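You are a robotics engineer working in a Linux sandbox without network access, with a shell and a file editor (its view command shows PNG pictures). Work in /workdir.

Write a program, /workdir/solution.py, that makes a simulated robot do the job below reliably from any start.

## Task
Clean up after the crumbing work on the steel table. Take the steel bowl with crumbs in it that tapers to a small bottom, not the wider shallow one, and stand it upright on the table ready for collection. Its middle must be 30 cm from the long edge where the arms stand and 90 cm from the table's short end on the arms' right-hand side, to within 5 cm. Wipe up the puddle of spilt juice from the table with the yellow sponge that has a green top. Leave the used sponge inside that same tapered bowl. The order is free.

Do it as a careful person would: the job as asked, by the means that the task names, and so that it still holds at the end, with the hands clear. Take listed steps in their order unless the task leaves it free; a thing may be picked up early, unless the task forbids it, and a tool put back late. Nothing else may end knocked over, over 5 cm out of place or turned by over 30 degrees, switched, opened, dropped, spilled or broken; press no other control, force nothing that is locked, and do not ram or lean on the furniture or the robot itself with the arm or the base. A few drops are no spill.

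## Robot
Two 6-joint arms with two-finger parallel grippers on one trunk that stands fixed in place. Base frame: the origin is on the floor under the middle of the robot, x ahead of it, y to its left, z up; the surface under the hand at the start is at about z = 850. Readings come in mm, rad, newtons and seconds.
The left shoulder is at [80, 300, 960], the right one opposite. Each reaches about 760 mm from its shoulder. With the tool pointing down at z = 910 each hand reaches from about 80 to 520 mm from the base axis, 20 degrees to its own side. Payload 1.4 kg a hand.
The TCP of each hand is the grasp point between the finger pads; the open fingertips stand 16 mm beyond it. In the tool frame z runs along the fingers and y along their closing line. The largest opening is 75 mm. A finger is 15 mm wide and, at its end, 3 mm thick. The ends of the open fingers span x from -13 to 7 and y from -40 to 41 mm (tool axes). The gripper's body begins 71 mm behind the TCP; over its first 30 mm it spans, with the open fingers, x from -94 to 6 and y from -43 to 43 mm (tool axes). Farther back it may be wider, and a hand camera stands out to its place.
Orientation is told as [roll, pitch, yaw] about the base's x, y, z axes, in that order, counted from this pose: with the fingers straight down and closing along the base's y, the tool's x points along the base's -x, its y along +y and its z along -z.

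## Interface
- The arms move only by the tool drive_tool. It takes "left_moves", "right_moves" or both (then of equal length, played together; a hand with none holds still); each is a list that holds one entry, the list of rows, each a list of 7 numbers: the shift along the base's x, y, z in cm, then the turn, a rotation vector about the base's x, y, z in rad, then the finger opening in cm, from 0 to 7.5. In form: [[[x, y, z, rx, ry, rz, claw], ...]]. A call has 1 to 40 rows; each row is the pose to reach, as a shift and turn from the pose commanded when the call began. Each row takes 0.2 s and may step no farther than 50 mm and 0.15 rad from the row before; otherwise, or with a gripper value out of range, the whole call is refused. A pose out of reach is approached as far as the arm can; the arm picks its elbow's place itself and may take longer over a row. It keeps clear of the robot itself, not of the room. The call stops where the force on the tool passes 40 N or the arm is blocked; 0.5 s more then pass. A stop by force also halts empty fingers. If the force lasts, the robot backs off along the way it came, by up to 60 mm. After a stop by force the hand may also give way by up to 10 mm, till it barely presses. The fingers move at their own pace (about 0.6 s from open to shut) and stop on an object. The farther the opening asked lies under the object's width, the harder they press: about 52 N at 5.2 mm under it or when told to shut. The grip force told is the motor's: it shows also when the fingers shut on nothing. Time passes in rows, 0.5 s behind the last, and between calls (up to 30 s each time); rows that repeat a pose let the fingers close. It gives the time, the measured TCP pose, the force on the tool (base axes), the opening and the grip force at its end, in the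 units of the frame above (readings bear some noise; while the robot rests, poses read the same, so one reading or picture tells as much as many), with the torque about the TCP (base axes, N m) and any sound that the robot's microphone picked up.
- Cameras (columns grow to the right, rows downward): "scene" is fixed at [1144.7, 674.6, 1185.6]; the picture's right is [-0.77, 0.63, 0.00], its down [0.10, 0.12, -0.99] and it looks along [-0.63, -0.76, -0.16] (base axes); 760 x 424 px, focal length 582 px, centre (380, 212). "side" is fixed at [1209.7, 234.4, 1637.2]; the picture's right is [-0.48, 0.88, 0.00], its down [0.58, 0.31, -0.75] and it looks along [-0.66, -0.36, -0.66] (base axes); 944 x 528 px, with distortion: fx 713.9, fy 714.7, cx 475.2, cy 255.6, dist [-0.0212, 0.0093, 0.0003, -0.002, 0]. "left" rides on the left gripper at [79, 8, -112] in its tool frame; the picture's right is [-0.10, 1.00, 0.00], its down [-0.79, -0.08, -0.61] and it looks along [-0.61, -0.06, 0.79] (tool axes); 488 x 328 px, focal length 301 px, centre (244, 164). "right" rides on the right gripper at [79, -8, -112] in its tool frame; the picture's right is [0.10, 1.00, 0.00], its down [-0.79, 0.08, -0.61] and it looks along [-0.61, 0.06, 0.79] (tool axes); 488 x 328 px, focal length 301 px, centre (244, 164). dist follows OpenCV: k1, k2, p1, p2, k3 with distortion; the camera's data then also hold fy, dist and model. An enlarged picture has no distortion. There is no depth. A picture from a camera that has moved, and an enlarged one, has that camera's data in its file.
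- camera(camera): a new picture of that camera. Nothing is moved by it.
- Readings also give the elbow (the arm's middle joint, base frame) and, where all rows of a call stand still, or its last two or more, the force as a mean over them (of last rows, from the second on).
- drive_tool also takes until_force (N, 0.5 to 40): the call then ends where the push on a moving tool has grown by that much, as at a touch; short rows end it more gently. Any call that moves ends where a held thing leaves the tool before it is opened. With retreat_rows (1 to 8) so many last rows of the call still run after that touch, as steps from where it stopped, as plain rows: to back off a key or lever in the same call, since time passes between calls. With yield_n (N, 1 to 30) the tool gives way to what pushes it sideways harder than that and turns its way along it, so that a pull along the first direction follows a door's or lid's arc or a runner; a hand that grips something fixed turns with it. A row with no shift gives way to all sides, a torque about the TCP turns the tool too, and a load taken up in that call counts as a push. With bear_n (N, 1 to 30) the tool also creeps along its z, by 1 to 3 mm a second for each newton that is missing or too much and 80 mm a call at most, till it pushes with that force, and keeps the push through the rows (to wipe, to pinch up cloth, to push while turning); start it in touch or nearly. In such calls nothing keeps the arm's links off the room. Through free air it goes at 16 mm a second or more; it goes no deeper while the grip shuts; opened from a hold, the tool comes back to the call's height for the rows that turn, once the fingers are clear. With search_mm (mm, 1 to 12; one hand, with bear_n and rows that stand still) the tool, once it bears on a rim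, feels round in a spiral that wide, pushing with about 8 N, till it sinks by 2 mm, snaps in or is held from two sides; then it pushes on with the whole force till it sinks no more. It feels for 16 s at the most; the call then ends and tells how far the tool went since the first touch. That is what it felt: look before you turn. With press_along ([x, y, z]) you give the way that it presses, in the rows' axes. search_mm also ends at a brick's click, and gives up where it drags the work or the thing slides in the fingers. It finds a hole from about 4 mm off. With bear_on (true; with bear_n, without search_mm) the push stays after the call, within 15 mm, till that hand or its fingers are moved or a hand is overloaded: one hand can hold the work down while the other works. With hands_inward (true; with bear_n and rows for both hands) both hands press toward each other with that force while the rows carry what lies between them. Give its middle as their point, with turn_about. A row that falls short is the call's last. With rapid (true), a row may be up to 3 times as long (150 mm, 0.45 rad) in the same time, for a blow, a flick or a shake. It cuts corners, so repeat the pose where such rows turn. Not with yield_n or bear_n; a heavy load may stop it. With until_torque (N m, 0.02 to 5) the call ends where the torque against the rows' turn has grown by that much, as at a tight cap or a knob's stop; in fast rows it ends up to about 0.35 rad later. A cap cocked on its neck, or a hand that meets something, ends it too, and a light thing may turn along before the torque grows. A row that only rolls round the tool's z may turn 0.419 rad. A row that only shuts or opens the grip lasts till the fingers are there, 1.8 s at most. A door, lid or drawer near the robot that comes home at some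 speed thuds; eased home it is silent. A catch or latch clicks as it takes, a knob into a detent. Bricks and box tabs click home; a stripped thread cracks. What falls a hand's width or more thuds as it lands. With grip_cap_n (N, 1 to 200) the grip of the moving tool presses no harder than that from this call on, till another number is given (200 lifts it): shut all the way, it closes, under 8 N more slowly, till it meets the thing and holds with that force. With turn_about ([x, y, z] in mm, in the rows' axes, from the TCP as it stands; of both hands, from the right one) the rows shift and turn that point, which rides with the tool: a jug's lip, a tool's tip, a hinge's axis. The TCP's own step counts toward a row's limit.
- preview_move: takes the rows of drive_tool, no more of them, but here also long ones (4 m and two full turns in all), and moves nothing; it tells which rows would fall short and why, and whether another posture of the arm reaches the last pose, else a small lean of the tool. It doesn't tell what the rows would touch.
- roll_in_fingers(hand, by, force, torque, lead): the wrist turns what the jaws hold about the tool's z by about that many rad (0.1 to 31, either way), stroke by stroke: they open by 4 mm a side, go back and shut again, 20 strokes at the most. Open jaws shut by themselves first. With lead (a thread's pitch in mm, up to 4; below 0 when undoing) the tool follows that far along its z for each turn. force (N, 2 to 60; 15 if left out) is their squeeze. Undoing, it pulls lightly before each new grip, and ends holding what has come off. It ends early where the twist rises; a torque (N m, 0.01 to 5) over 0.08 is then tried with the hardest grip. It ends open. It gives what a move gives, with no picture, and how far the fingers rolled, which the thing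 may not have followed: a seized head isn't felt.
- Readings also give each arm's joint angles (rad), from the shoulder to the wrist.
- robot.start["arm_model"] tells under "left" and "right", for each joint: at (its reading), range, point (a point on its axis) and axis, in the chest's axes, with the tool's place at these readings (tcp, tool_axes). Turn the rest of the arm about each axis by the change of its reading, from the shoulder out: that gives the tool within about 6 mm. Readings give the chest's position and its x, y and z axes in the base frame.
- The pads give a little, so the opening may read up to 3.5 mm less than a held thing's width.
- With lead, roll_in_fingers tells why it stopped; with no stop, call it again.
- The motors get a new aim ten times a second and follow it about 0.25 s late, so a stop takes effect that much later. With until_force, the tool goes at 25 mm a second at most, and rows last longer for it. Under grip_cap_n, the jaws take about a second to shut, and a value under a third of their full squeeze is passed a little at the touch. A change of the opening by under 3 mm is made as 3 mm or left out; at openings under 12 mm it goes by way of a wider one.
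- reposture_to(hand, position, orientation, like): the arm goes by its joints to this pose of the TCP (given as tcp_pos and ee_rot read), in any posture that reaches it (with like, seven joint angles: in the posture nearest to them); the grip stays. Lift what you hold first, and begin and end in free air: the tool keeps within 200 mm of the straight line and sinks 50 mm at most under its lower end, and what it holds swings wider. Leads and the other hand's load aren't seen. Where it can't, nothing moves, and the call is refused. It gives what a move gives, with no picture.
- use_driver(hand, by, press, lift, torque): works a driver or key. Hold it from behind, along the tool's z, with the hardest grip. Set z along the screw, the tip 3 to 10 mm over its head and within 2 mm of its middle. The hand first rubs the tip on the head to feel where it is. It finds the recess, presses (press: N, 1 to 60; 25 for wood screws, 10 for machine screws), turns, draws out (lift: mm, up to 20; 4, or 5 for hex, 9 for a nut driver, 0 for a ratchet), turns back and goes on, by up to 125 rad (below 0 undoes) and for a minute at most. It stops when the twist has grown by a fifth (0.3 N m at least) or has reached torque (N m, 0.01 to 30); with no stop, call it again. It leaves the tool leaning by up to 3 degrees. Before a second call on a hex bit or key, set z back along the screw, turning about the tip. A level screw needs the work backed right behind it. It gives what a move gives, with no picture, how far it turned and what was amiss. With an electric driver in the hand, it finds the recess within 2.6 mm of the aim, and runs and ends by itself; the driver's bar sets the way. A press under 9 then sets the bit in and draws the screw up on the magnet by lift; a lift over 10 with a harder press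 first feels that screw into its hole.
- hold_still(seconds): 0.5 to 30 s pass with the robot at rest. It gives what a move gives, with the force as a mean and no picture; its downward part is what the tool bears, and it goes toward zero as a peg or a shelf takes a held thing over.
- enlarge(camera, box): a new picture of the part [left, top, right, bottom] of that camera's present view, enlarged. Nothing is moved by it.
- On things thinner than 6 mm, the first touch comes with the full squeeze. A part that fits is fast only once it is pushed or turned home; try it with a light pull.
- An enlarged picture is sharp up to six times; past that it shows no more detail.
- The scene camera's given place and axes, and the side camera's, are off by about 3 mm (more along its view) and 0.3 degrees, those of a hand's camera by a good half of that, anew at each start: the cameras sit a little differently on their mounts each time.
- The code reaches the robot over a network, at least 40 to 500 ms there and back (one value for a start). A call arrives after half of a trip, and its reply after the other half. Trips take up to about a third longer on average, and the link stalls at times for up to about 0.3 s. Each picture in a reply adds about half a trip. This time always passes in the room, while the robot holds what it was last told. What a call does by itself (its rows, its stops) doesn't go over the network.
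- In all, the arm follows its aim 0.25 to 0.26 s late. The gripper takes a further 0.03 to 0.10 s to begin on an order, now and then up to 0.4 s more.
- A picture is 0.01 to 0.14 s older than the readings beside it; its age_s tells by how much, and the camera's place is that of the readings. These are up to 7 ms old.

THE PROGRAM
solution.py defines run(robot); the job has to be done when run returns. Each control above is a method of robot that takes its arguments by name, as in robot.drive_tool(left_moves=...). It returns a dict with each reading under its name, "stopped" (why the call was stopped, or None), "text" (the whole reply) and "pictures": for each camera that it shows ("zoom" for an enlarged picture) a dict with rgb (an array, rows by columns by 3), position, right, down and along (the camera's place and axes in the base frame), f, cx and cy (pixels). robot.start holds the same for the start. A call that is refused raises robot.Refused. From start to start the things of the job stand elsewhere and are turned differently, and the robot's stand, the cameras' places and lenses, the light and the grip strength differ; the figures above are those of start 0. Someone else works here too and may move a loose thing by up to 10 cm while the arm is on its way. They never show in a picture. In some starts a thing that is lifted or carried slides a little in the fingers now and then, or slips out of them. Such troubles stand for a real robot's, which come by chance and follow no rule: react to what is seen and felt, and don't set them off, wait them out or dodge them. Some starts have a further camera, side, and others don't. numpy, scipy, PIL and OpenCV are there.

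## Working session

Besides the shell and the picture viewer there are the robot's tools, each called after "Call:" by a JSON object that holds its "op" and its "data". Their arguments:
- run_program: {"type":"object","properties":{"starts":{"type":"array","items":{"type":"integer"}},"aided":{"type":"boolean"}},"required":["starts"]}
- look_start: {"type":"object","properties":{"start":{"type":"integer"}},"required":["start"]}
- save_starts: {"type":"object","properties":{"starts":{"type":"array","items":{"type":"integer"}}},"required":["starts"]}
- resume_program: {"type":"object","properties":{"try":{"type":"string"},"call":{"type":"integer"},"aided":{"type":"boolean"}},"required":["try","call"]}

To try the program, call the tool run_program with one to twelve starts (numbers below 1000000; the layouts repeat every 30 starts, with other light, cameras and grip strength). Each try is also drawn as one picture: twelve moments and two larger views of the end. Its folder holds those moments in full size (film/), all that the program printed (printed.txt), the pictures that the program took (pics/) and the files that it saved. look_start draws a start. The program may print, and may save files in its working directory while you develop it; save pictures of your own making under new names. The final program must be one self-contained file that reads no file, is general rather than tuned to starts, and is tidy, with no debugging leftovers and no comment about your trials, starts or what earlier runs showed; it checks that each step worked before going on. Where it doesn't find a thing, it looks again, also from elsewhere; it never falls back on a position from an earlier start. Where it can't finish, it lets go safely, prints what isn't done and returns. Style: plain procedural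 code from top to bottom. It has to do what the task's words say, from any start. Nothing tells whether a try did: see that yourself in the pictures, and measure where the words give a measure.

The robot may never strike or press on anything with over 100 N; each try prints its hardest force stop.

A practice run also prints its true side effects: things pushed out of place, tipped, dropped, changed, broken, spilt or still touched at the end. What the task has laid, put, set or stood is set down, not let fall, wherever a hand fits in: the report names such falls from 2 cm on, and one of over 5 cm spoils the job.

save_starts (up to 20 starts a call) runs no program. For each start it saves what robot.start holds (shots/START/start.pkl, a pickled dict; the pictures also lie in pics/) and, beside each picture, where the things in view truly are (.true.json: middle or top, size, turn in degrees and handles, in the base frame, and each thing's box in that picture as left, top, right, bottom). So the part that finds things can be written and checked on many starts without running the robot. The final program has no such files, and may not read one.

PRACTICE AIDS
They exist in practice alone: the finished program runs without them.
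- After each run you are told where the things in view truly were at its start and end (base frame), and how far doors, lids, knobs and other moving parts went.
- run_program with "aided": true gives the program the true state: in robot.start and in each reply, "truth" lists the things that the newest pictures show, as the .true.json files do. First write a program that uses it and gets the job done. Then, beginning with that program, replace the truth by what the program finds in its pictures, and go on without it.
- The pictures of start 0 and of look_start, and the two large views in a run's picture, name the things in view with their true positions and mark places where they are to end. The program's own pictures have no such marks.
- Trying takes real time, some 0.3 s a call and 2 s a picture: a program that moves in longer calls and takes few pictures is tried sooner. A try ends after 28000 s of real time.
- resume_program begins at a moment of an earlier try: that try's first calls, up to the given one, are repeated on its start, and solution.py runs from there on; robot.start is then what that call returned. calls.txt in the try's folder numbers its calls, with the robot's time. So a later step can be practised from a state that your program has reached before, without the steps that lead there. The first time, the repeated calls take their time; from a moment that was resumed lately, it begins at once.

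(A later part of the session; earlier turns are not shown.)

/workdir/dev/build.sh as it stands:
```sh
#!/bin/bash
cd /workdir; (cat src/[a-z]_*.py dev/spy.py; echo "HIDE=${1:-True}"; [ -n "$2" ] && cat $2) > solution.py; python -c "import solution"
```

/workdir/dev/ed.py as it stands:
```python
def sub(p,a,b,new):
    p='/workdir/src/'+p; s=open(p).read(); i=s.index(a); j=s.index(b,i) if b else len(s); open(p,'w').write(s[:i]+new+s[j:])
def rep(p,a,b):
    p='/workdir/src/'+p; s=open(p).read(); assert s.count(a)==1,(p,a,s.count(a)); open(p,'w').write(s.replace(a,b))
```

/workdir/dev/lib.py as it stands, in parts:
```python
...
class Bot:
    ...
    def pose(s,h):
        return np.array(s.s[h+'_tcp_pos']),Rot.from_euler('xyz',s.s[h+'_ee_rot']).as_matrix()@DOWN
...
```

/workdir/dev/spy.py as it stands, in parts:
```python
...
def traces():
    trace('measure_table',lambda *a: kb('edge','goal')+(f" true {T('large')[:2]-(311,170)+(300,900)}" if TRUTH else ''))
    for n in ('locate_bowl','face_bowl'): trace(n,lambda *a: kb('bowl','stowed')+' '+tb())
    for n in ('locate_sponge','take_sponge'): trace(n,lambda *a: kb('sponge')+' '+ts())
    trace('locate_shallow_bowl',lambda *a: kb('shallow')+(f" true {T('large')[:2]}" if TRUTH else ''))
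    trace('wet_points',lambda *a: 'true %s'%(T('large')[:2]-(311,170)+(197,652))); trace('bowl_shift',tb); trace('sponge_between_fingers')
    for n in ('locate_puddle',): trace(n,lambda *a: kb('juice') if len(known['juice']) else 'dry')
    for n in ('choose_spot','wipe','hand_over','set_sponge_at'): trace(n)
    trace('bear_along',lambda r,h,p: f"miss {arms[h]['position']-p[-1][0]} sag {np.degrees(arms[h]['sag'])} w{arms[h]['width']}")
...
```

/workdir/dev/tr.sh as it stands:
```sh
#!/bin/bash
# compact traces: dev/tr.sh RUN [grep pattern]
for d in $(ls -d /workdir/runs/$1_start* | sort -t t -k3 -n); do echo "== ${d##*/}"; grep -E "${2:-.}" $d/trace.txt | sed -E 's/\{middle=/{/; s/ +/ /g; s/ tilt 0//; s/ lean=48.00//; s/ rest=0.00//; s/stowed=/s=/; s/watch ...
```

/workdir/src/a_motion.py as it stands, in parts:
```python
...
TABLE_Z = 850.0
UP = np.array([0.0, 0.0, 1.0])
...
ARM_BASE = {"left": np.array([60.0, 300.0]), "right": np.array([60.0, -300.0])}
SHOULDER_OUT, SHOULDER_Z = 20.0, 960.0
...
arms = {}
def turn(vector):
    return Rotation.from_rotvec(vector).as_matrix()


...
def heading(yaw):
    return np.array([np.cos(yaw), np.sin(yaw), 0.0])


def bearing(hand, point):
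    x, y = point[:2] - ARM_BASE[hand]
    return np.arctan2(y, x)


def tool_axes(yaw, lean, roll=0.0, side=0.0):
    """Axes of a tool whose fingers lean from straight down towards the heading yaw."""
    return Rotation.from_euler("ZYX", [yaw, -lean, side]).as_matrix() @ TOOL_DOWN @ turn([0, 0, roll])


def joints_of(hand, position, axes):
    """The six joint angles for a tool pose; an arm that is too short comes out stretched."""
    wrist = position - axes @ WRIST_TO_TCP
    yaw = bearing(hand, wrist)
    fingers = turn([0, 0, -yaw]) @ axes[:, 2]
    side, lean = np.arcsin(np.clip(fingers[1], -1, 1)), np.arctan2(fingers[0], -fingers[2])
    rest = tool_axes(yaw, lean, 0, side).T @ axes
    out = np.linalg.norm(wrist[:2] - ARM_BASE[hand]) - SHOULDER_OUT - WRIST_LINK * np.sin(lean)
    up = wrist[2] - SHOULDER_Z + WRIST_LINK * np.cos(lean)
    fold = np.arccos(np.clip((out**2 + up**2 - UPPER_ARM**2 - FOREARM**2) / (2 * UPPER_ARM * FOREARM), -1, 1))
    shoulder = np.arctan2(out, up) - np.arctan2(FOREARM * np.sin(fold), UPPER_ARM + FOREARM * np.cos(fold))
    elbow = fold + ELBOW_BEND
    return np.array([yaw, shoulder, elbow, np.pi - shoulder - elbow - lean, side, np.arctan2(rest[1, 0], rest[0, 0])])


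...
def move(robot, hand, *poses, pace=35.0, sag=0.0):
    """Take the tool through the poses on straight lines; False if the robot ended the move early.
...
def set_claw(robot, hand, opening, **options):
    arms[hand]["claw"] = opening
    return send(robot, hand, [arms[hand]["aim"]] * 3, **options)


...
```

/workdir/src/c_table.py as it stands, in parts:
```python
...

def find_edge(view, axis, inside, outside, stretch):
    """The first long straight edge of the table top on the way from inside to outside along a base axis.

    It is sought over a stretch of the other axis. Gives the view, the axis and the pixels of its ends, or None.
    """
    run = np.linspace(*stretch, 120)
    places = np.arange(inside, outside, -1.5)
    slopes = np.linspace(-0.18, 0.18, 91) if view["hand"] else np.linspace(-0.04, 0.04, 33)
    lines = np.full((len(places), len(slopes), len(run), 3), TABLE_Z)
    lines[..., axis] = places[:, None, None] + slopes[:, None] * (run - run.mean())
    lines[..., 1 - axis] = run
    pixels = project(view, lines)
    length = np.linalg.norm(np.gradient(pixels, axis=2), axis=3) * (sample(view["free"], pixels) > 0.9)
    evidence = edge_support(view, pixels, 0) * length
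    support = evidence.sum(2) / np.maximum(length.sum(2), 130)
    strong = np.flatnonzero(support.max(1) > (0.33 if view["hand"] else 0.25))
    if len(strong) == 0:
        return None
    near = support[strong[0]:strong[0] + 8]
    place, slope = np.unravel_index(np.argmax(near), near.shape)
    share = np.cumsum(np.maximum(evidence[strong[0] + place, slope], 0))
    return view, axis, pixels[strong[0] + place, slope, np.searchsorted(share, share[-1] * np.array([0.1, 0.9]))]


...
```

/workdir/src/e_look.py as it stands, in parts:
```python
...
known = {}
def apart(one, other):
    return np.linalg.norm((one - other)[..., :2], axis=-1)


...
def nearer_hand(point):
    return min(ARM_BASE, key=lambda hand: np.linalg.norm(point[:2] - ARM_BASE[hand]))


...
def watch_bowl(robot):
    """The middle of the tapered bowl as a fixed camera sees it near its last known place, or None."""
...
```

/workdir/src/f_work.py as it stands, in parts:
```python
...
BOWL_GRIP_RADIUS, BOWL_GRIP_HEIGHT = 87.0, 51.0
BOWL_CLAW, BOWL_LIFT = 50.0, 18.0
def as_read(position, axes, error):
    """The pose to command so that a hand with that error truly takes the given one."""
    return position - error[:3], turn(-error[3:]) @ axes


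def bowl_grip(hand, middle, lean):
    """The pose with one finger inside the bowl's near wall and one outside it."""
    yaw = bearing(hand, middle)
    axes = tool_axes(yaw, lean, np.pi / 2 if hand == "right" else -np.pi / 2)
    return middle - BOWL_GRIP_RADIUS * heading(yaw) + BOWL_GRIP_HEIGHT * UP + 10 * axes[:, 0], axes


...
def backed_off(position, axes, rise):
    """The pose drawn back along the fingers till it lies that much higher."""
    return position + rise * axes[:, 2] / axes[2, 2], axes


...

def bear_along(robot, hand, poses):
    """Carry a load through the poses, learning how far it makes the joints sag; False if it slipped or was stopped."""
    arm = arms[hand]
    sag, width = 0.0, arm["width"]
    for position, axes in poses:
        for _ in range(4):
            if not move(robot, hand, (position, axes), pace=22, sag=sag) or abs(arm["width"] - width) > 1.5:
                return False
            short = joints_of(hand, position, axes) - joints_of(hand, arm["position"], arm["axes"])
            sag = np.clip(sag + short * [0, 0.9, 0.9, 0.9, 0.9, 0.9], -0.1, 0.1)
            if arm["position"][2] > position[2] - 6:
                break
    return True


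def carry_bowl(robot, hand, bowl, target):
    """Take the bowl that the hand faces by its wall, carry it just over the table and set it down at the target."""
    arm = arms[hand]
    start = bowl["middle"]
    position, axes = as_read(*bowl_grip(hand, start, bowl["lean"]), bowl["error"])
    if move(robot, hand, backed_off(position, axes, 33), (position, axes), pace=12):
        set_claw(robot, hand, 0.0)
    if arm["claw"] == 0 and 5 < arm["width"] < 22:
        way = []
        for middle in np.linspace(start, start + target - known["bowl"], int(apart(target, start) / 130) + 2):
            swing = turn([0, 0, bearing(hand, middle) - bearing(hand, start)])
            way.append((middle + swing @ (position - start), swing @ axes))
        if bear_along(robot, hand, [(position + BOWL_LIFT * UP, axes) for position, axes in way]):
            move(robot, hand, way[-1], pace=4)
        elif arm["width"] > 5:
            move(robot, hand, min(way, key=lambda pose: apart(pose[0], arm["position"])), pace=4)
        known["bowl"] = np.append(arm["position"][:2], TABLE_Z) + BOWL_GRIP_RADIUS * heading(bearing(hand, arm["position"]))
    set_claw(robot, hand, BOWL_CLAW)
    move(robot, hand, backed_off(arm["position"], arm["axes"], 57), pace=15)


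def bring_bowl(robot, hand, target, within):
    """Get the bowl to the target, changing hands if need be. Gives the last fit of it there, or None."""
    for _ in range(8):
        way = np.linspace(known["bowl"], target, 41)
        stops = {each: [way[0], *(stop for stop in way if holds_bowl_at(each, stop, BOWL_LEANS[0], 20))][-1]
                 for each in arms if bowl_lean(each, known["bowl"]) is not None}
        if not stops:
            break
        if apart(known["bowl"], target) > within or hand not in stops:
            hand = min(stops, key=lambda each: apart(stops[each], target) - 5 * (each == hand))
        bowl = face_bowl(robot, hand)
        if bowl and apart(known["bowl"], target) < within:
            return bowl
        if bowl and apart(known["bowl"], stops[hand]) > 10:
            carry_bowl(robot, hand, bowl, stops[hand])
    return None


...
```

View /workdir/view/a.png

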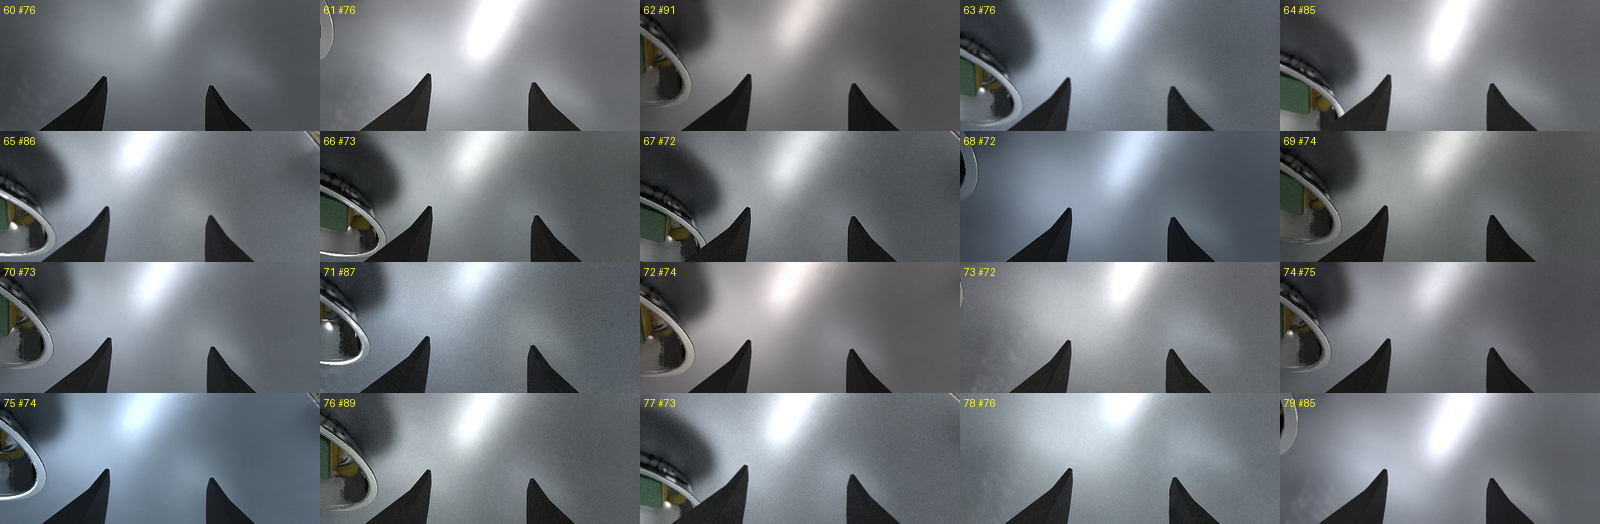

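```bash
cd /workdir; awk '$1>=89 && $1<=106' runs/018_start79/moves.txt | sed -E 's/ +/ /g' | cut -c1-170; echo; awk '$1>=78' runs/017_start68/moves.txt | sed -E 's/ +/ /g' | cut -c1-170; dev/tr.sh 017 'face|measure' | awk '/start68/,/start69/' | cut -c1-160
```

```text
89 t193.8 move<travel<face_bowl right [ 333.5 -372.4 959.9] rot[ 48.3 0.1 -107. ] F[ 1.8 -1.4 2.6] w49.9 g0.1
92 t199.0 move<carry_bowl<bring_bowl right [ 385.3 -398. 916.5] rot[ 52. 1. -108.1] F[-6.3 1.8 0.6] w49.9 g0.1
93 t200.7 set_claw<carry_bowl<bring_bowl right [ 386.8 -398.7 916.9] rot[ 52.2 1. -108.2] F[-3.1 -0.2 0.4] w10.8 g54.1
94 t202.0 move<bear_along<carry_bowl right [ 375.6 -392.8 919.6] rot[ 48.7 1.3 -108.1] F[ 0.2 -1.4 -5.9] w10.8 g54.2
95 t203.2 move<bear_along<carry_bowl right [ 376.6 -393.4 920.9] rot[ 48.7 1.2 -107.9] F[-1.6 0.3 -7.4] w10.8 g53.8
96 t204.6 move<bear_along<carry_bowl right [ 385.2 -397.9 935.6] rot[ 52.2 0.9 -107.9] F[ 1.6 0.2 -5.5] w10.8 g53.8
97 t206.5 move<bear_along<carry_bowl right [ 415.4 -319.6 937.6] rot[ 53.4 0.6 -94.4] F[-6.1 1.8 -3. ] w10.8 g54.3
98 t208.7 move<bear_along<carry_bowl right [ 445.9 -234.9 942.5] rot[ 53.5 0.9 -81. ] F[-6.3 -0.2 -4. ] w10.8 g54.1
99 t210.8 move<bear_along<carry_bowl right [ 475.8 -148.9 936.2] rot[ 52.7 0.8 -70.9] F[-7.1 -1.4 -4.5] w10.8 g53.9
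100 t213.0 move<bear_along<carry_bowl right [512.3 -58.6 937.6] rot[ 52.8 0.6 -62.9] F[-4.6 -3. -3.1] w10.8 g54.0
101 t215.1 move<bear_along<carry_bowl right [544.9 33.8 936.9] rot[ 52.7 0.8 -56.1] F[-10.1 -6.8 -3.8] w10.8 g53.7
102 t217.3 move<carry_bowl<bring_bowl right [546. 32.4 919.7] rot[ 52.2 1.1 -56.5] F[-5.8 -2.7 2.1] w10.8 g53.4
103 t219.2 set_claw<carry_bowl<bring_bowl right [547.9 33.6 921.9] rot[ 52.9 1.1 -56.6] F[-1.5 -1. 3.1] w49.6 g0.0
104 t221.7 move<carry_bowl<bring_bowl right [487.6 -7.2 977.2] rot[ 52.7 1.1 -56.5] F[4.9 3.2 0.5] w49.6 g0.1
105 t223.0 move<travel<face_bowl right [488.6 3.7 957.9] rot[ 48.1 0.1 -55.6] F[-3. -2.8 -0.1] w49.6 g0.1

79 t153.9 move<carry_bowl<bring_bowl right [ 410.7 -402.7 912.2] rot[ 49.2 1.4 -107.8] F[-3.1 1.4 0. ] w50.0 g0.1
80 t155.6 set_claw<carry_bowl<bring_bowl right [ 409. -401.9 909.3] rot[ 48.4 1.4 -107.7] F[-3.4 0.2 0.5] w10.6 g52.7
81 t156.8 move<bear_along<carry_bowl right [ 397.5 -398. 913.5] rot[ 44.8 1.6 -107.6] F[-0.8 1.8 -5.4] w10.6 g53.3
82 t158.0 move<bear_along<carry_bowl right [ 400.6 -399.5 916.9] rot[ 45.9 1.5 -107.9] F[ 3.1 0.1 -3.8] w10.6 g53.2
83 t159.0 move<bear_along<carry_bowl right [ 409.6 -403. 933.1] rot[ 49.3 1.4 -107.9] F[ 0.6 0.5 -4.6] w10.6 g52.8
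84 t160.8 move<bear_along<carry_bowl right [ 431.6 -319.3 929.1] rot[ 49.4 1.3 -94.5] F[-3.2 1.5 -3.5] w10.6 g53.4
85 t162.7 move<bear_along<carry_bowl right [ 462.6 -233.6 933. ] rot[ 50.3 1.1 -82. ] F[-3.6 -0.5 -3.4] w10.6 g53.1
86 t164.5 move<bear_along<carry_bowl right [ 486.8 -143.2 933.5] rot[ 49.6 1.5 -71.1] F[-5.1 -1.6 -3.3] w10.6 g53.2
87 t166.3 move<bear_along<carry_bowl right [520. -47.8 934.6] rot[ 49.9 1.4 -62.3] F[-4.6 -2.5 -6. ] w10.6 g52.5
88 t168.2 move<bear_along<carry_bowl right [550.3 47.1 932.4] rot[ 50. 1.2 -55.7] F[-6.7 -4.3 -2.4] w10.6 g53.3
89 t170.0 move<carry_bowl<bring_bowl right [549.1 43.3 912.7] rot[ 48.4 1.6 -55.9] F[1.1 0.7 1.7] w10.6 g53.0
90 t171.4 set_claw<carry_bowl<bring_bowl right [550.1 44.7 913.7] rot[ 49.2 1.5 -55.9] F[0. 1. 1.8] w49.7 g0.1
91 t173.4 move<carry_bowl<bring_bowl right [497.8 5.3 969.2] rot[ 49.1 1.6 -55.8] F[4.6 2.2 0. ] w49.7 g0.0
92 t174.5 move<travel<face_bowl right [492.5 14. 958.4] rot[ 48.1 -0.2 -54.9] F[ 0.5 -0.9 1.2] w49.7 g0.0
95 t181.0 move<travel<park right [ 279.5 -420.1 993.9] rot[0.3 0.3 0. ] F[-5.4 4.3 -3.8] w49.7 g0.1
== 017_start68
20 t24 measure_table None edge=330.23 goal=[631. 95.] true [630. 100.]
34 t53 face_bowl right {[ 656.7 -236.9] e=[-7.5 -1.2 3.5] m=0.44 w=[ 661.6 -233.8]} bowl=[ 659.1 -235.4] s=False true [ 653. -232.]
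47 t73 face_bowl right {[ 494. -433.9] e=[-10.9 -0.6 2.2] m=0.44 w=[ 504.3 -427.1]} bowl=[ 499.1 -430.5] s=False true [ 491. -427.]
75 t147 face_bowl right {[ 491.5 -433.6] e=[-13.3 -0.9 1.9] m=0.49 w=[ 500.5 -426.5]} bowl=[ 496. -430.] s=True true [ 491. -427.]
78 t150 face_bowl right {[ 492. -433.7] e=[-13.2 -0.8 1.9] m=0.47 w=[ 503.6 -426.3]} bowl=[ 497.8 -430. ] s=True true [ 491. -427.]
94 t174 face_bowl right {[636.1 80.6] e=[-11.2 -3.2 1.5] m=0.52 w=[628.6 82. ]} bowl=[632.4 81.3] s=True true [632. 80.]
== 017_start69
```

```bash
cd /workdir/dev; cp -r ../src /tmp/src_018; python - <<'E'
from ed import *
sub('f_work.py','def carry_bowl(','def bring_bowl(','''def carry_bowl(robot, hand, bowl, target):
    """Take the bowl that the hand faces by its wall, carry it just over the table and set it down at the target.

    If a fixed camera sees it land a little off, it is shifted once more before the fingers let go.
    """
    arm = arms[hand]
    start = end = bowl["middle"]
    position, axes = as_read(*bowl_grip(hand, start, bowl["lean"]), bowl["error"])
    if move(robot, hand, backed_off(position, axes, 33), (position, axes), pace=12):
        set_claw(robot, hand, 0.0)
    for _ in range(2):
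        if arm["claw"] > 0 or not 5 < arm["width"] < 22:
            break
        begin, end, way = end, end + target - known["bowl"], []
        for middle in np.linspace(begin, end, int(apart(begin, end) / 130) + 2):
            swing = turn([0, 0, bearing(hand, middle) - bearing(hand, start)])
            way.append((middle + swing @ (position - start), swing @ axes))
        carried = bear_along(robot, hand, [(stop + BOWL_LIFT * UP, attitude) for stop, attitude in way])
        if arm["width"] > 5:
            move(robot, hand, way[-1] if carried else min(way, key=lambda pose: apart(pose[0], arm["position"])), pace=4)
        known["bowl"] = np.append(arm["position"][:2], TABLE_Z) + BOWL_GRIP_RADIUS * heading(bearing(hand, arm["position"]))
        watched = watch_bowl(robot) if carried else None
        if watched is None or not 14 < apart(watched, target) < 45:
            break
        known["bowl"] = watched
    set_claw(robot, hand, BOWL_CLAW)
    move(robot, hand, backed_off(arm["position"], arm["axes"], 57), pace=15)


''')
E
sed -i "s/trace('sponge_between_fingers')/trace('sponge_between_fingers'); trace('watch_bowl',tb)/" spy.py; ./build.sh False
```

```text
(no output)
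```

Call:
{"op": "run_program", "data": {"starts": [109,98,94,101,90,139,106,91], "aided": true}}

```text
start 109: the program ran to its end; ended at 291 s after 165 calls; force stops 0; side effects: none; picture: runs/019_start109/film.png
truly, at the start (base frame, mm): tapered steel bowl middle [651.0, -230.0, 880.0], turned -30.0 degrees; steel table top [930.0, 50.0, 850.0], turned -90.0 degrees; sponge middle [404.0, -160.0, 866.0]; large shallow steel bowl middle [641.0, -630.0, 875.0], turned -90.0 degrees; wiping rag middle [400.0, -720.0, 855.0], its own corners [[365.0, -792.0, 852.0], [336.0, -774.0, 851.0], [331.0, -749.0, 860.0], [409.0, -797.0, 851.0]], 30% lying open
truly, at the end (base frame, mm): tapered steel bowl middle [629.0, 85.0, 880.0], turned -17.0 degrees; steel table top [930.0, 50.0, 850.0], turned -90.0 degrees; sponge middle [629.0, 79.0, 868.0]; wiping rag middle [400.0, -720.0, 855.0], its own corners [[365.0, -792.0, 852.0], [336.0, -774.0, 851.0], [331.0, -749.0, 860.0], [409.0, -797.0, 851.0]], 30% lying open; large shallow steel bowl middle [641.0, -630.0, 875.0], turned -90.0 degrees
The job is done. cpu 40s stops 3

start 98: the program ran to its end; ended at 213 s after 118 calls; force stops 0; side effects: none; picture: runs/019_start98/film.png
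truly, at the start (base frame, mm): tapered steel bowl middle [653.0, -232.0, 880.0], turned 151.0 degrees; steel table top [930.0, 50.0, 850.0], turned -90.0 degrees; sponge middle [402.0, 29.0, 866.0]; large shallow steel bowl middle [641.0, -630.0, 875.0], turned -90.0 degrees; wiping rag middle [400.0, -720.0, 855.0], its own corners [[365.0, -792.0, 852.0], [336.0, -774.0, 851.0], [331.0, -749.0, 860.0], [409.0, -797.0, 851.0]], 30% lying open
truly, at the end (base frame, mm): tapered steel bowl middle [639.0, 97.0, 880.0], turned 160.0 degrees; steel table top [930.0, 50.0, 850.0], turned -90.0 degrees; sponge middle [642.0, 101.0, 868.0]; wiping rag middle [400.0, -720.0, 855.0], its own corners [[365.0, -792.0, 852.0], [336.0, -774.0, 851.0], [331.0, -749.0, 860.0], [409.0, -797.0, 851.0]], 30% lying open; large shallow steel bowl middle [641.0, -630.0, 875.0], turned -90.0 degrees
The job is done. cpu 35s stops 0

start 94: the program ran to its end; ended at 173 s after 101 calls; force stops 0; side effects: none; picture: runs/019_start94/film.png
truly, at the start (base frame, mm): tapered steel bowl middle [671.0, -230.0, 880.0], turned -90.0 degrees; steel table top [930.0, 50.0, 850.0], turned -90.0 degrees; sponge middle [434.0, 36.0, 866.0]; large shallow steel bowl middle [641.0, -630.0, 875.0], turned -90.0 degrees; wiping rag middle [400.0, -720.0, 855.0], its own corners [[365.0, -792.0, 852.0], [336.0, -774.0, 851.0], [331.0, -749.0, 860.0], [409.0, -797.0, 851.0]], 30% lying open
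truly, at the end (base frame, mm): tapered steel bowl middle [631.0, 74.0, 880.0], turned -68.0 degrees; steel table top [930.0, 50.0, 850.0], turned -90.0 degrees; sponge middle [639.0, 75.0, 868.0]; wiping rag middle [400.0, -720.0, 855.0], its own corners [[365.0, -792.0, 852.0], [336.0, -774.0, 851.0], [331.0, -749.0, 860.0], [409.0, -797.0, 851.0]], 30% lying open; large shallow steel bowl middle [641.0, -630.0, 875.0], turned -90.0 degrees
The job is done. cpu 34s stops 0

start 101: the program ran to its end; ended at 247 s after 136 calls; force stops 0; side effects: none; picture: runs/019_start101/film.png
truly, at the start (base frame, mm): tapered steel bowl middle [659.0, -177.0, 880.0], turned 70.0 degrees; steel table top [930.0, 100.0, 850.0], turned -90.0 degrees; sponge middle [402.0, 57.0, 866.0]; wiping rag middle [400.0, -670.0, 855.0], its own corners [[365.0, -742.0, 852.0], [336.0, -724.0, 851.0], [331.0, -699.0, 860.0], [409.0, -747.0, 851.0]], 30% lying open; large shallow steel bowl middle [641.0, -580.0, 875.0], turned -90.0 degrees
truly, at the end (base frame, mm): tapered steel bowl middle [636.0, 142.0, 880.0], turned 85.0 degrees; steel table top [930.0, 100.0, 850.0], turned -90.0 degrees; sponge middle [643.0, 134.0, 869.0]; wiping rag middle [400.0, -670.0, 855.0], its own corners [[365.0, -742.0, 852.0], [336.0, -724.0, 851.0], [331.0, -699.0, 860.0], [409.0, -747.0, 851.0]], 30% lying open; large shallow steel bowl middle [641.0, -580.0, 875.0], turned -90.0 degrees
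The job is done. cpu 38s stops 0

start 90: the program ran to its end; ended at 205 s after 114 calls; force stops 0; side effects: none; picture: runs/019_start90/film.png
truly, at the start (base frame, mm): tapered steel bowl middle [721.0, -169.0, 880.0], turned -132.0 degrees; steel table top [980.0, 100.0, 850.0], turned -90.0 degrees; sponge middle [431.0, 92.0, 866.0]; wiping rag middle [450.0, -670.0, 855.0], its own corners [[415.0, -742.0, 852.0], [386.0, -724.0, 851.0], [381.0, -699.0, 860.0], [459.0, -747.0, 851.0]], 30% lying open; large shallow steel bowl middle [691.0, -580.0, 875.0], turned -90.0 degrees
truly, at the end (base frame, mm): tapered steel bowl middle [670.0, 140.0, 880.0], turned -115.0 degrees; steel table top [980.0, 100.0, 850.0], turned -90.0 degrees; sponge middle [675.0, 131.0, 868.0]; wiping rag middle [450.0, -670.0, 855.0], its own corners [[415.0, -742.0, 852.0], [386.0, -724.0, 851.0], [381.0, -699.0, 860.0], [459.0, -747.0, 851.0]], 30% lying open
The job is done. cpu 34s stops 0

start 139: the program ran to its end; ended at 210 s after 124 calls; force stops 0; side effects: none; picture: runs/019_start139/film.png
truly, at the start (base frame, mm): tapered steel bowl middle [651.0, -230.0, 880.0], turned -30.0 degrees; steel table top [930.0, 50.0, 850.0], turned -90.0 degrees; sponge middle [404.0, -160.0, 866.0]; large shallow steel bowl middle [641.0, -630.0, 875.0], turned -90.0 degrees; wiping rag middle [400.0, -720.0, 855.0], its own corners [[365.0, -792.0, 852.0], [336.0, -774.0, 851.0], [331.0, -749.0, 860.0], [409.0, -797.0, 851.0]], 30% lying open
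truly, at the end (base frame, mm): tapered steel bowl middle [635.0, 79.0, 880.0], turned -8.0 degrees; steel table top [930.0, 50.0, 850.0], turned -90.0 degrees; sponge middle [638.0, 82.0, 868.0]; wiping rag middle [400.0, -720.0, 855.0], its own corners [[365.0, -792.0, 852.0], [336.0, -774.0, 851.0], [331.0, -749.0, 860.0], [409.0, -797.0, 851.0]], 30% lying open; large shallow steel bowl middle [641.0, -630.0, 875.0], turned -90.0 degrees
The job is done. cpu 36s stops 1

start 106: the program ran to its end; ended at 231 s after 116 calls; force stops 0; side effects: none; picture: runs/019_start106/film.png
truly, at the start (base frame, mm): tapered steel bowl middle [671.0, -180.0, 880.0], turned -90.0 degrees; steel table top [930.0, 100.0, 850.0], turned -90.0 degrees; sponge middle [457.0, 121.0, 866.0]; wiping rag middle [400.0, -670.0, 855.0], its own corners [[365.0, -742.0, 852.0], [336.0, -724.0, 851.0], [331.0, -699.0, 860.0], [409.0, -747.0, 851.0]], 30% lying open; large shallow steel bowl middle [641.0, -580.0, 875.0], turned -90.0 degrees
truly, at the end (base frame, mm): tapered steel bowl middle [629.0, 133.0, 880.0], turned -70.0 degrees; steel table top [930.0, 100.0, 850.0], turned -90.0 degrees; sponge middle [636.0, 131.0, 869.0]; wiping rag middle [400.0, -670.0, 855.0], its own corners [[365.0, -742.0, 852.0], [336.0, -724.0, 851.0], [331.0, -699.0, 860.0], [409.0, -747.0, 851.0]], 30% lying open; large shallow steel bowl middle [641.0, -580.0, 875.0], turned -90.0 degrees
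The job is done. cpu 34s stops 0

start 91: the program ran to its end; ended at 175 s after 98 calls; force stops 0; side effects: none; picture: runs/019_start91/film.png
truly, at the start (base frame, mm): tapered steel bowl middle [684.0, -226.0, 880.0], turned -3.0 degrees; steel table top [930.0, 50.0, 850.0], turned -90.0 degrees; sponge middle [421.0, 57.0, 866.0]; large shallow steel bowl middle [641.0, -630.0, 875.0], turned -90.0 degrees; wiping rag middle [400.0, -720.0, 855.0], its own corners [[365.0, -792.0, 852.0], [336.0, -774.0, 851.0], [331.0, -749.0, 860.0], [409.0, -797.0, 851.0]], 30% lying open
truly, at the end (base frame, mm): tapered steel bowl middle [627.0, 82.0, 880.0], turned 18.0 degrees; steel table top [930.0, 50.0, 850.0], turned -90.0 degrees; sponge middle [629.0, 89.0, 868.0]; wiping rag middle [400.0, -720.0, 855.0], its own corners [[365.0, -792.0, 852.0], [336.0, -774.0, 851.0], [331.0, -749.0, 860.0], [409.0, -797.0, 851.0]], 30% lying open; large shallow steel bowl middle [641.0, -630.0, 875.0], turned -90.0 degrees
The job is done. cpu 32s stops 0
```

```bash
cd /workdir; python dev/odd.py 019 | cut -c1-400; dev/tr.sh 019 . | awk '/019_start109/,/019_start139/' | sed -E 's/ e=\[[^]]*\]//' | cut -c1-150 | awk 'NR<62'
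```

```text
90 goal [-4. -2.] final 14.0 match 0.41 fit [14, 0, 6, 6, 3, 14] Fmax 15 ['88 t166 bear_along right False miss [-158.4 -466. 0.5] sag [']
91 goal [-2. -5.] final 18.0 match 0.41 fit [7, 1, 5, 5, 3] Fmax 15 []
94 goal [-1. -8.] final 26.0 match 0.4 fit [6, 5, 7, 6, 4] Fmax 12 []
98 goal [-0. -9.] final 9.0 match 0.41 fit [7, 5, 8, 3, 6, 2] Fmax 12 ['84 t164 bear_along right False miss [ -27.7 -316. 11.7] sag ']
101 goal [ 4. -7.] final 10.0 match 0.42 fit [9, 5, 7, 7, 9, 9] Fmax 16 []
106 goal [ 1. -7.] final 17.0 match 0.43 fit [4, 1, 3, 4, 1] Fmax 14 []
109 goal [ -3. -12.] final 15.0 match 0.37 fit [3, 7, 8, 8, 7, 5, 4, 5, 9] Fmax 12 [' ! 113 drive_tool move<bear_along<carry_bowl stopped in row ', '113 t213 bear_along right False miss [ 34.9 3.3 -18.6] sag 0', ' ! 126 drive_tool move<bear_along<carry_bowl stopped in row ', '126 t232 bear_along right False miss [ 35.9 1. -19.1] sag 0.', ' ! 139 drive_tool move<bear_along<carry_bowl stopped in row
139 goal [ -0. -13.] final 22.0 match 0.4 fit [0, 2, 8, 6, 3, 0, 3] Fmax 10 ['84 t155 bear_along right False miss [ -23.2 -304.8 5.8] sag ', ' ! 86 drive_tool set_claw<carry_bowl<bring_bowl None ["right', '97 t174 bear_along right False miss [ -2.5 -211.4 6.1] sag [']
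== 019_start109
20 t27 measure_table None edge=323.39 goal=[627.2 88.2] true [630. 100.]
24 t33 locate_bowl True bowl=[ 651.3 -230.9] s=False true [ 651. -230.]
26 t33 locate_shallow_bowl None shallow=[ 647. -624.2] true [ 641. -630.]
29 t48 locate_puddle None juice=1490pts@[ 532.3 -149.4]
31 t48 locate_sponge True sponge={[ 379.3 -177.3] yaw=176.95 m=0.97} true [ 404. -160. 866.]
31 t48 choose_spot right [ 463.4 -440. ] 
33 t55 watch_bowl [ 653.9 -230.2] true [ 651. -230.]
34 t55 face_bowl right {[ 649. -232.8] m=0.42 w=[ 653.9 -230.2]} bowl=[ 651.5 -231.5] s=False true [ 651. -230.]
42 t71 bear_along right True miss [ 1. -0.4 2.5] sag [ 0. -0.6 -0.8 -3.1 0.4 0.6] w10.3
45 t73 watch_bowl None true [ 465. -432.] tilt 3
49 t80 watch_bowl [ 465.6 -435.6] true [ 467. -432.]
50 t80 face_bowl right {[ 465.3 -439. ] m=0.37 w=[ 465.6 -435.6]} bowl=[ 465.4 -437.3] s=False true [ 467. -432.]
52 t88 wet_points right 1350pts@[ 532.4 -148.8] true [ 527. -148.]
52 t88 choose_spot right [ 465.4 -437.3] 
62 t102 sponge_between_fingers right True 
63 t109 take_sponge right True sponge={[ 408.8 -156.8] yaw=356.02 m=0.98} true [ 405. -159. 866.]
64 t109 watch_bowl [ 466.8 -435.3] true [ 467. -432.]
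64 t109 bowl_shift [0. 0. 0.] true [ 467. -432.]
66 t114 set_sponge_at right True 
69 t140 wipe right True 
70 t140 watch_bowl [ 466.6 -435.6] true [ 467. -432.]
70 t140 bowl_shift [0. 0. 0.] true [ 467. -432.]
72 t145 watch_bowl [ 467. -435.1] true [ 467. -432.]
72 t145 bowl_shift [0. 0. 0.] true [ 467. -432.]
77 t156 wet_points right 0pts@0 true [ 527. -148.]
79 t162 watch_bowl [ 465.6 -436.2] true [ 467. -432.]
80 t162 face_bowl right {[ 463.4 -439.8] m=0.46 w=[ 465.6 -436.2]} bowl=[ 464.5 -438. ] s=True true [ 467. -432.]
82 t165 watch_bowl [ 465.7 -436.1] true [ 467. -432.]
83 t165 face_bowl right {[ 462.9 -439.2] m=0.43 w=[ 465.7 -436.1]} bowl=[ 464.3 -437.6] s=True true [ 467. -432.]
93 t185 bear_along right True miss [-1.9 0.4 -3.4] sag [ 0. -1.3 -1.6 -5.2 1.3 0.1] w10.7
95 t186 watch_bowl [603.6 66.6] true [638. 77.] tilt 3
100 t194 bear_along right True miss [-0.6 -2.4 1.2] sag [ 0. -1.5 -0.1 -3.1 0.1 0.1] w10.6
102 t196 watch_bowl [618.7 85.6] true [661. 96.] tilt 3
106 t202 watch_bowl [666.8 95.9] true [662. 96.]
108 t204 watch_bowl [666.7 95.9] true [662. 96.]
109 t204 face_bowl right {[669.3 93.2] m=0.43 w=[666.7 95.9]} bowl=[668. 94.5] s=True true [662. 96.]
 ! 113 drive_tool move<bear_along<carry_bowl stopped in row 2 (right hand): the arm was blocked; the commanded pose is now the measured one ['stopped 
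113 t213 bear_along right False miss [ 34.9 3.3 -18.6] sag 0.0 w11.2
119 t221 watch_bowl [669. 90.4] true [666. 93.]
120 t221 face_bowl right {[671.6 93.3] m=0.50 w=[669. 90.4]} bowl=[670.3 91.9] s=True true [666. 93.]
 ! 126 drive_tool move<bear_along<carry_bowl stopped in row 2 (right hand): the arm was blocked; the commanded pose is now the measured one ['stopped 
126 t232 bear_along right False miss [ 35.9 1. -19.1] sag 0.0 w11.2
132 t240 watch_bowl [673.4 91.2] true [669. 91.]
133 t240 face_bowl right {[673.9 91.2] m=0.50 w=[673.4 91.2]} bowl=[673.6 91.2] s=True true [669. 91.]
 ! 139 drive_tool move<bear_along<carry_bowl stopped in row 2 (right hand): the arm was blocked; the commanded pose is now the measured one ['stopped 
139 t252 bear_along right False miss [ 38.3 -1.2 -20.4] sag 0.0 w10.8
145 t260 watch_bowl [676.7 91.7] true [672. 91.]
146 t260 face_bowl right {[677.4 92.3] m=0.48 w=[676.7 91.7]} bowl=[677. 92.] s=True true [672. 91.]
153 t273 bear_along right True miss [ 2.1 -0.7 3.4] sag [ 0. -1.7 -1. -3.2 0.3 0.2] w10.5
156 t275 watch_bowl None true [627. 83.] tilt 7
160 t282 watch_bowl [633.8 84.1] true [629. 85.]
162 t284 watch_bowl [633.9 83.1] true [629. 85.]
163 t284 face_bowl right {[637.5 81.8] m=0.41 w=[633.9 83.1]} bowl=[635.7 82.5] s=True true [629. 85.]
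165 t291 watch_bowl [627.6 83.1] true [629. 85.]
165 t291 bowl_shift [0. 0. 0.] true [629. 85.]
The job is done.
== 019_start139
```

```bash
cd /workdir; cp /tmp/src_018/f_work.py src/f_work.py; awk '$1>=107 && $1<=153' runs/019_start109/moves.txt | sed -E 's/ +/ /g' | cut -c1-150; grep '!' runs/019_start109/trace.txt | head -1; sed -n '113p' runs/019_start109/calls.txt | cut -c1-700; grep -E '^ *11[2-4]' runs/019_start109/calls.txt | cut -c1-500; echo; awk '$1>=80 && $1<=101' runs/019_start139/moves.txt | sed -E 's/ +/ /g' | cut -c1-150; grep '!' runs/019_start139/trace.txt
```

```text
107 t204.0 move<travel<face_bowl right [534.2 20.4 956.1] rot[ 47.8 0.1 -56.8] F[-9.8 -4.2 -1.4] w49.6 g0.1
110 t208.4 move<carry_bowl<bring_bowl right [583.7 58.4 920.8] rot[ 53.1 2.3 -56.4] F[-10. -6.4 0.1] w49.6 g0.1
111 t210.1 set_claw<carry_bowl<bring_bowl right [581.8 57.5 918.1] rot[ 51.9 2.1 -56.6] F[-3.6 -2.7 1.4] w11.2 g54.1
112 t211.3 move<bear_along<carry_bowl right [580. 54. 921.7] rot[ 50. 2.4 -56.8] F[ 5.5 3.1 -2.8] w11.2 g54.1
113 t213.2 move<bear_along<carry_bowl right [579.6 54.1 919.4] rot[ 49.9 2.3 -56.7] F[ 0.2 0.8 -0.8] w11.2 g53.9
114 t214.5 move<carry_bowl<bring_bowl right [581. 56.8 918.4] rot[ 51.5 2.4 -56.4] F[3.3 2.3 1.8] w11.2 g53.5
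115 t216.3 set_claw<carry_bowl<bring_bowl right [584.5 60. 923. ] rot[ 53.3 2.5 -56.2] F[ 0.6 -0.1 2.4] w50.2 g0.1
116 t218.7 move<carry_bowl<bring_bowl right [522.7 15.9 980.1] rot[ 53.2 2.5 -56.3] F[ 7.8 6.3 -0.8] w50.2 g0.1
117 t219.7 find_aim<travel<face_bowl right [521.9 16.1 979.2] rot[ 53.1 2.6 -56.1] F[-1.1 0. -0.3] w50.2 g0.0
118 t221.1 move<travel<face_bowl right [522.2 29.1 957.7] rot[ 47.9 0.2 -55.7] F[-5.2 -3.3 -1. ] w50.2 g0.1
121 t225.7 move<carry_bowl<bring_bowl right [586.4 59.5 920.9] rot[ 53.5 2.2 -56.5] F[-6.5 -5.5 -0.8] w50.2 g0.0
122 t227.3 set_claw<carry_bowl<bring_bowl right [584.7 58.5 916.5] rot[ 52.1 2.3 -56.5] F[-5.8 -3.5 0. ] w11.2 g54.2
123 t228.5 move<bear_along<carry_bowl right [582.9 55.9 919.6] rot[ 50.3 2.6 -56.7] F[ 0.3 -0.2 -3.1] w11.2 g53.8
124 t229.6 move<bear_along<carry_bowl right [582.2 56.7 921.1] rot[ 50.3 2.5 -56.6] F[ 1. -0.2 -5.2] w11.2 g54.3
125 t230.8 move<bear_along<carry_bowl right [582.2 54.9 921.8] rot[ 50.7 2.4 -56.6] F[ 7.7 4.5 -4.8] w11.2 g54.0
126 t232.5 move<bear_along<carry_bowl right [580.5 54.6 918. ] rot[ 49.8 2.4 -56.6] F[-1.2 0.2 -0.5] w11.2 g53.6
127 t234.1 move<carry_bowl<bring_bowl right [582.4 57.9 917. ] rot[ 51.8 2.9 -56.7] F[-1.7 -0.8 1.5] w11.2 g53.8
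128 t235.7 set_claw<carry_bowl<bring_bowl right [585.1 59.6 920.8] rot[ 53.2 2.8 -56.4] F[-0.3 -0.7 1.6] w50.2 g0.1
129 t238.0 move<carry_bowl<bring_bowl right [524.3 16.1 979.9] rot[ 53.6 2.8 -56.3] F[4.3 3.6 0.2] w50.2 g0.0
130 t239.0 find_aim<travel<face_bowl right [523.9 16.5 979.3] rot[ 53.6 2.8 -56.3] F[0.2 0.3 1.2] w50.2 g0.0
131 t240.4 move<travel<face_bowl right [524.1 30. 959.7] rot[ 48.2 -0.1 -55.6] F[-7.4 -4.9 -0.7] w50.2 g0.1
134 t245.1 move<carry_bowl<bring_bowl right [589. 56.1 920. ] rot[ 52.9 2.5 -56.8] F[-10.6 -5. 0.1] w50.2 g0.0
135 t246.8 set_claw<carry_bowl<bring_bowl right [585.9 54.9 915.9] rot[ 51.7 2.4 -56.8] F[-5.2 -3.5 1.4] w10.8 g54.0
136 t248.2 move<bear_along<carry_bowl right [583.5 53.6 918.9] rot[ 50.1 2.7 -56.9] F[-0.6 -1.1 -3.6] w10.8 g53.7
137 t249.5 move<bear_along<carry_bowl right [582.8 53.1 920.6] rot[ 49.5 2.4 -56.7] F[ 5.6 2.6 -3.6] w10.8 g53.9
138 t250.7 move<bear_along<carry_bowl right [588. 55.7 929.7] rot[ 51.8 2.5 -56.9] F[ 5. 2.3 -3.8] w10.8 g54.2
139 t252.3 move<bear_along<carry_bowl right [581.7 50.9 917.4] rot[ 49.2 2.6 -57.1] F[-1.3 -1. -0.3] w10.8 g54.1
140 t253.9 move<carry_bowl<bring_bowl right [586.4 57.3 916.5] rot[ 52.3 2.7 -56.6] F[ 1.5 -1.7 1.3] w10.8 g54.4
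141 t255.5 set_claw<carry_bowl<bring_bowl right [590.7 61.3 925.1] rot[ 54.6 2.6 -56.2] F[-1.7 -1.6 0.3] w49.8 g0.0
142 t257.9 move<carry_bowl<bring_bowl right [530.1 18.5 990.7] rot[ 56.8 2.7 -55.7] F[6.3 4.9 0.6] w49.8 g0.1
143 t258.9 find_aim<travel<face_bowl right [530.1 19. 989.8] rot[ 56.7 2.7 -55.7] F[-0.3 1.2 0.3] w49.8 g0.0
144 t260.5 move<travel<face_bowl right [527.6 28.4 957.3] rot[ 47.8 0.1 -55.9] F[-7.9 -5.9 -2. ] w49.8 g0.0
147 t265.0 move<carry_bowl<bring_bowl right [592.4 57.1 920.7] rot[ 53.2 2.7 -56.9] F[-8.2 -3.8 -0.4] w49.8 g0.1
148 t266.7 set_claw<carry_bowl<bring_bowl right [590.9 56.7 917.6] rot[ 52. 2.7 -56.9] F[-5.4 -3. 0.9] w10.5 g54.0
149 t267.9 move<bear_along<carry_bowl right [588.8 55.5 920.4] rot[ 50.7 3. -56.9] F[-2.8 -1.1 -4. ] w10.5 g54.2
150 t269.1 move<bear_along<carry_bowl right [588.2 54.8 921.8] rot[ 50.2 2.8 -57. ] F[ 6.8 3.4 -4.2] w10.5 g54.4
151 t270.3 move<bear_along<carry_bowl right [590.4 56. 931.8] rot[ 51.5 2.9 -57. ] F[ 0.1 0.7 -5.4] w10.5 g53.6
152 t271.5 move<bear_along<carry_bowl right [593. 57.5 937.7] rot[ 52.6 2.6 -56.7] F[-0.3 1.3 -5. ] w10.5 g53.7
153 t273.0 move<bear_along<carry_bowl right [545.7 51.7 941.4] rot[ 53.2 2.7 -54.9] F[ 6.5 4. -3. ] w10.5 g54.3
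   ! 113 drive_tool move<bear_along<carry_bowl stopped in row 2 (right hand): the arm was blocked; the commanded pose is now the measured one ['stopped in row 2 (right hand): the arm was blocked; the commanded pose is now the measured one']
113 213.2 s drive_tool
112 211.3 s drive_tool
113 213.2 s drive_tool
114 214.5 s drive_tool

80 t149.0 move<carry_bowl<bring_bowl right [ 521. -363.9 917.4] rot[ 51.6 1.6 -99.3] F[-5. 0.3 0.8] w50.0 g0.1
81 t150.4 set_claw<carry_bowl<bring_bowl right [ 519.4 -363.8 913.7] rot[ 50.7 1.6 -99.5] F[-1.5 -0.4 1.2] w11.2 g53.8
82 t151.6 move<bear_along<carry_bowl right [ 511.4 -361.4 916.4] rot[ 47.9 1.4 -99.2] F[-0.1 -0.4 -5.3] w11.0 g53.8
83 t152.8 move<bear_along<carry_bowl right [ 518.1 -362.6 930.9] rot[ 50.3 1.7 -99.5] F[-1.4 0.2 -5.9] w11.0 g53.5
84 t154.8 move<bear_along<carry_bowl right [ 527.6 -265.4 942. ] rot[ 53.3 1.4 -86.9] F[-1.7 0.7 -1.2] w19.7 g0.4
85 t156.8 move<carry_bowl<bring_bowl right [ 530.7 -265.2 932.5] rot[ 54.8 1.9 -87.2] F[-4.1 -1. 3.3] w9.5 g54.2
86 t158.7 set_claw<carry_bowl<bring_bowl right [ 531.2 -266. 933.8] rot[ 54.9 2.2 -87.3] F[ 0.9 -0.1 0.8] w49.4 g0.0
87 t160.9 move<carry_bowl<bring_bowl right [ 441.8 -271.5 970.4] rot[ 55.3 2.2 -87.1] F[ 5.3 0.8 -0.1] w49.4 g0.1
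88 t161.7 find_aim<travel<face_bowl right [ 442. -270.7 970.1] rot[ 55.3 2.2 -87.1] F[-1.1 0.4 -1. ] w49.4 g0.2
89 t162.9 move<travel<face_bowl right [ 466.1 -260. 956.4] rot[ 47.8 -0.2 -86.1] F[-4.2 -0.1 -1.3] w49.4 g0.1
92 t166.9 move<carry_bowl<bring_bowl right [ 541.3 -261.5 916. ] rot[ 52. 2.5 -86.9] F[-5.6 -0.5 1.6] w49.4 g0.0
93 t168.5 set_claw<carry_bowl<bring_bowl right [ 539.6 -261.4 913.5] rot[ 51.2 2.2 -87.1] F[-2.8 -1.2 0.2] w11.0 g54.0
94 t169.5 move<bear_along<carry_bowl right [ 533.5 -261. 916.8] rot[ 48.5 2.5 -87.2] F[ 0.7 -0.4 -5. ] w11.0 g53.8
95 t170.8 move<bear_along<carry_bowl right [ 538.6 -260.3 928.2] rot[ 50.4 2.2 -87.2] F[ 6.8 -3.1 -4.1] w11.0 g54.0
96 t171.8 move<bear_along<carry_bowl right [ 544.4 -260.1 940.9] rot[ 53.3 2.3 -86.8] F[-2. -0.5 -2.3] w9.8 g9.5
97 t173.6 move<bear_along<carry_bowl right [ 548. -166.2 941.1] rot[ 53.6 2. -77.2] F[-6.9 -1.9 -2.3] w9.4 g53.8
98 t175.8 move<carry_bowl<bring_bowl right [ 551.3 -162. 933.8] rot[ 55.6 2.2 -76.2] F[-0.1 -0.8 3.1] w9.4 g54.4
99 t177.4 set_claw<carry_bowl<bring_bowl right [ 545.1 -160.5 920.9] rot[ 53.1 2.2 -75.4] F[-0.4 -0.8 1.9] w50.2 g0.0
100 t179.6 move<carry_bowl<bring_bowl right [ 472.8 -181. 977.8] rot[ 53.1 2.3 -75.3] F[ 3.7 1. -0.2] w50.2 g0.0
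101 t180.9 move<travel<face_bowl right [ 486.9 -170.1 956.5] rot[ 48. -0.1 -74.6] F[-6.2 -2.2 -0.8] w50.2 g0.1
   ! 86 drive_tool set_claw<carry_bowl<bring_bowl None ["right hand out of reach, approached as far as the arm can: row 1 (row 1: the arm can't take that pose from this posture; short by 0.0 mm and 0.07 rad)"]
```

```bash
cd /workdir/dev; python - <<'E'
from ed import *
sub('f_work.py','def bear_along(','def carry_bowl(','''def bear_along(robot, hand, poses):
    """Lift a load and carry it through the poses, learning how far it makes the joints sag; False if that failed.

    An arm too far stretched to lift the load on the spot lifts it on the way.
    """
    arm = arms[hand]
    sag, width = 0.0, arm["width"]
    for number, (position, axes) in enumerate(poses):
        for _ in range(4):
            moved = move(robot, hand, (position, axes), pace=22, sag=sag)
            if abs(arm["width"] - width) > 1.5 or (number > 0 and not moved):
                return False
            if not moved:
                break
            short = joints_of(hand, position, axes) - joints_of(hand, arm["position"], arm["axes"])
            sag = np.clip(sag + short * [0, 0.9, 0.9, 0.9, 0.9, 0.9], -0.1, 0.1)
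            if arm["position"][2] > position[2] - 6:
                break
    return True


''')
rep('f_work.py','''            hand = min(stops, key=lambda each: apart(stops[each], target) - 5 * (each == hand))''','''            hand = min(stops, key=lambda each: apart(stops[each], target) + 0.05 * stretch(each, known["bowl"]))''')
rep('a_motion.py','''def tool_axes(''','''def stretch(hand, point):
    return np.linalg.norm(point[:2] - ARM_BASE[hand])


def tool_axes(''')
rep('a_motion.py','out = np.linalg.norm(wrist[:2] - ARM_BASE[hand]) - SHOULDER_OUT','out = stretch(hand, wrist) - SHOULDER_OUT')
rep('e_look.py','key=lambda hand: np.linalg.norm(point[:2] - ARM_BASE[hand]))','key=lambda hand: stretch(hand, point))')
rep('c_table.py','def find_edge(view, axis, inside, outside, stretch):','def find_edge(view, axis, inside, outside, span):')
rep('c_table.py','It is sought over a stretch of','It is sought over a span of')
rep('c_table.py','np.linspace(*stretch, 120)','np.linspace(*span, 120)')
E
cat > miss.py <<'E'

_cb=carry_bowl; _c=[0]
def carry_bowl(robot,hand,bowl,target):
    if known['stowed'] and not _c[0]:
        _c[0]=1; target=target-45*heading(bearing(hand,target)+np.random.default_rng().uniform(-1.2,1.2)); print('MISS',target)
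    return _cb(robot,hand,bowl,target)
E
./build.sh True dev/miss.py
```

```text
(no output)
```

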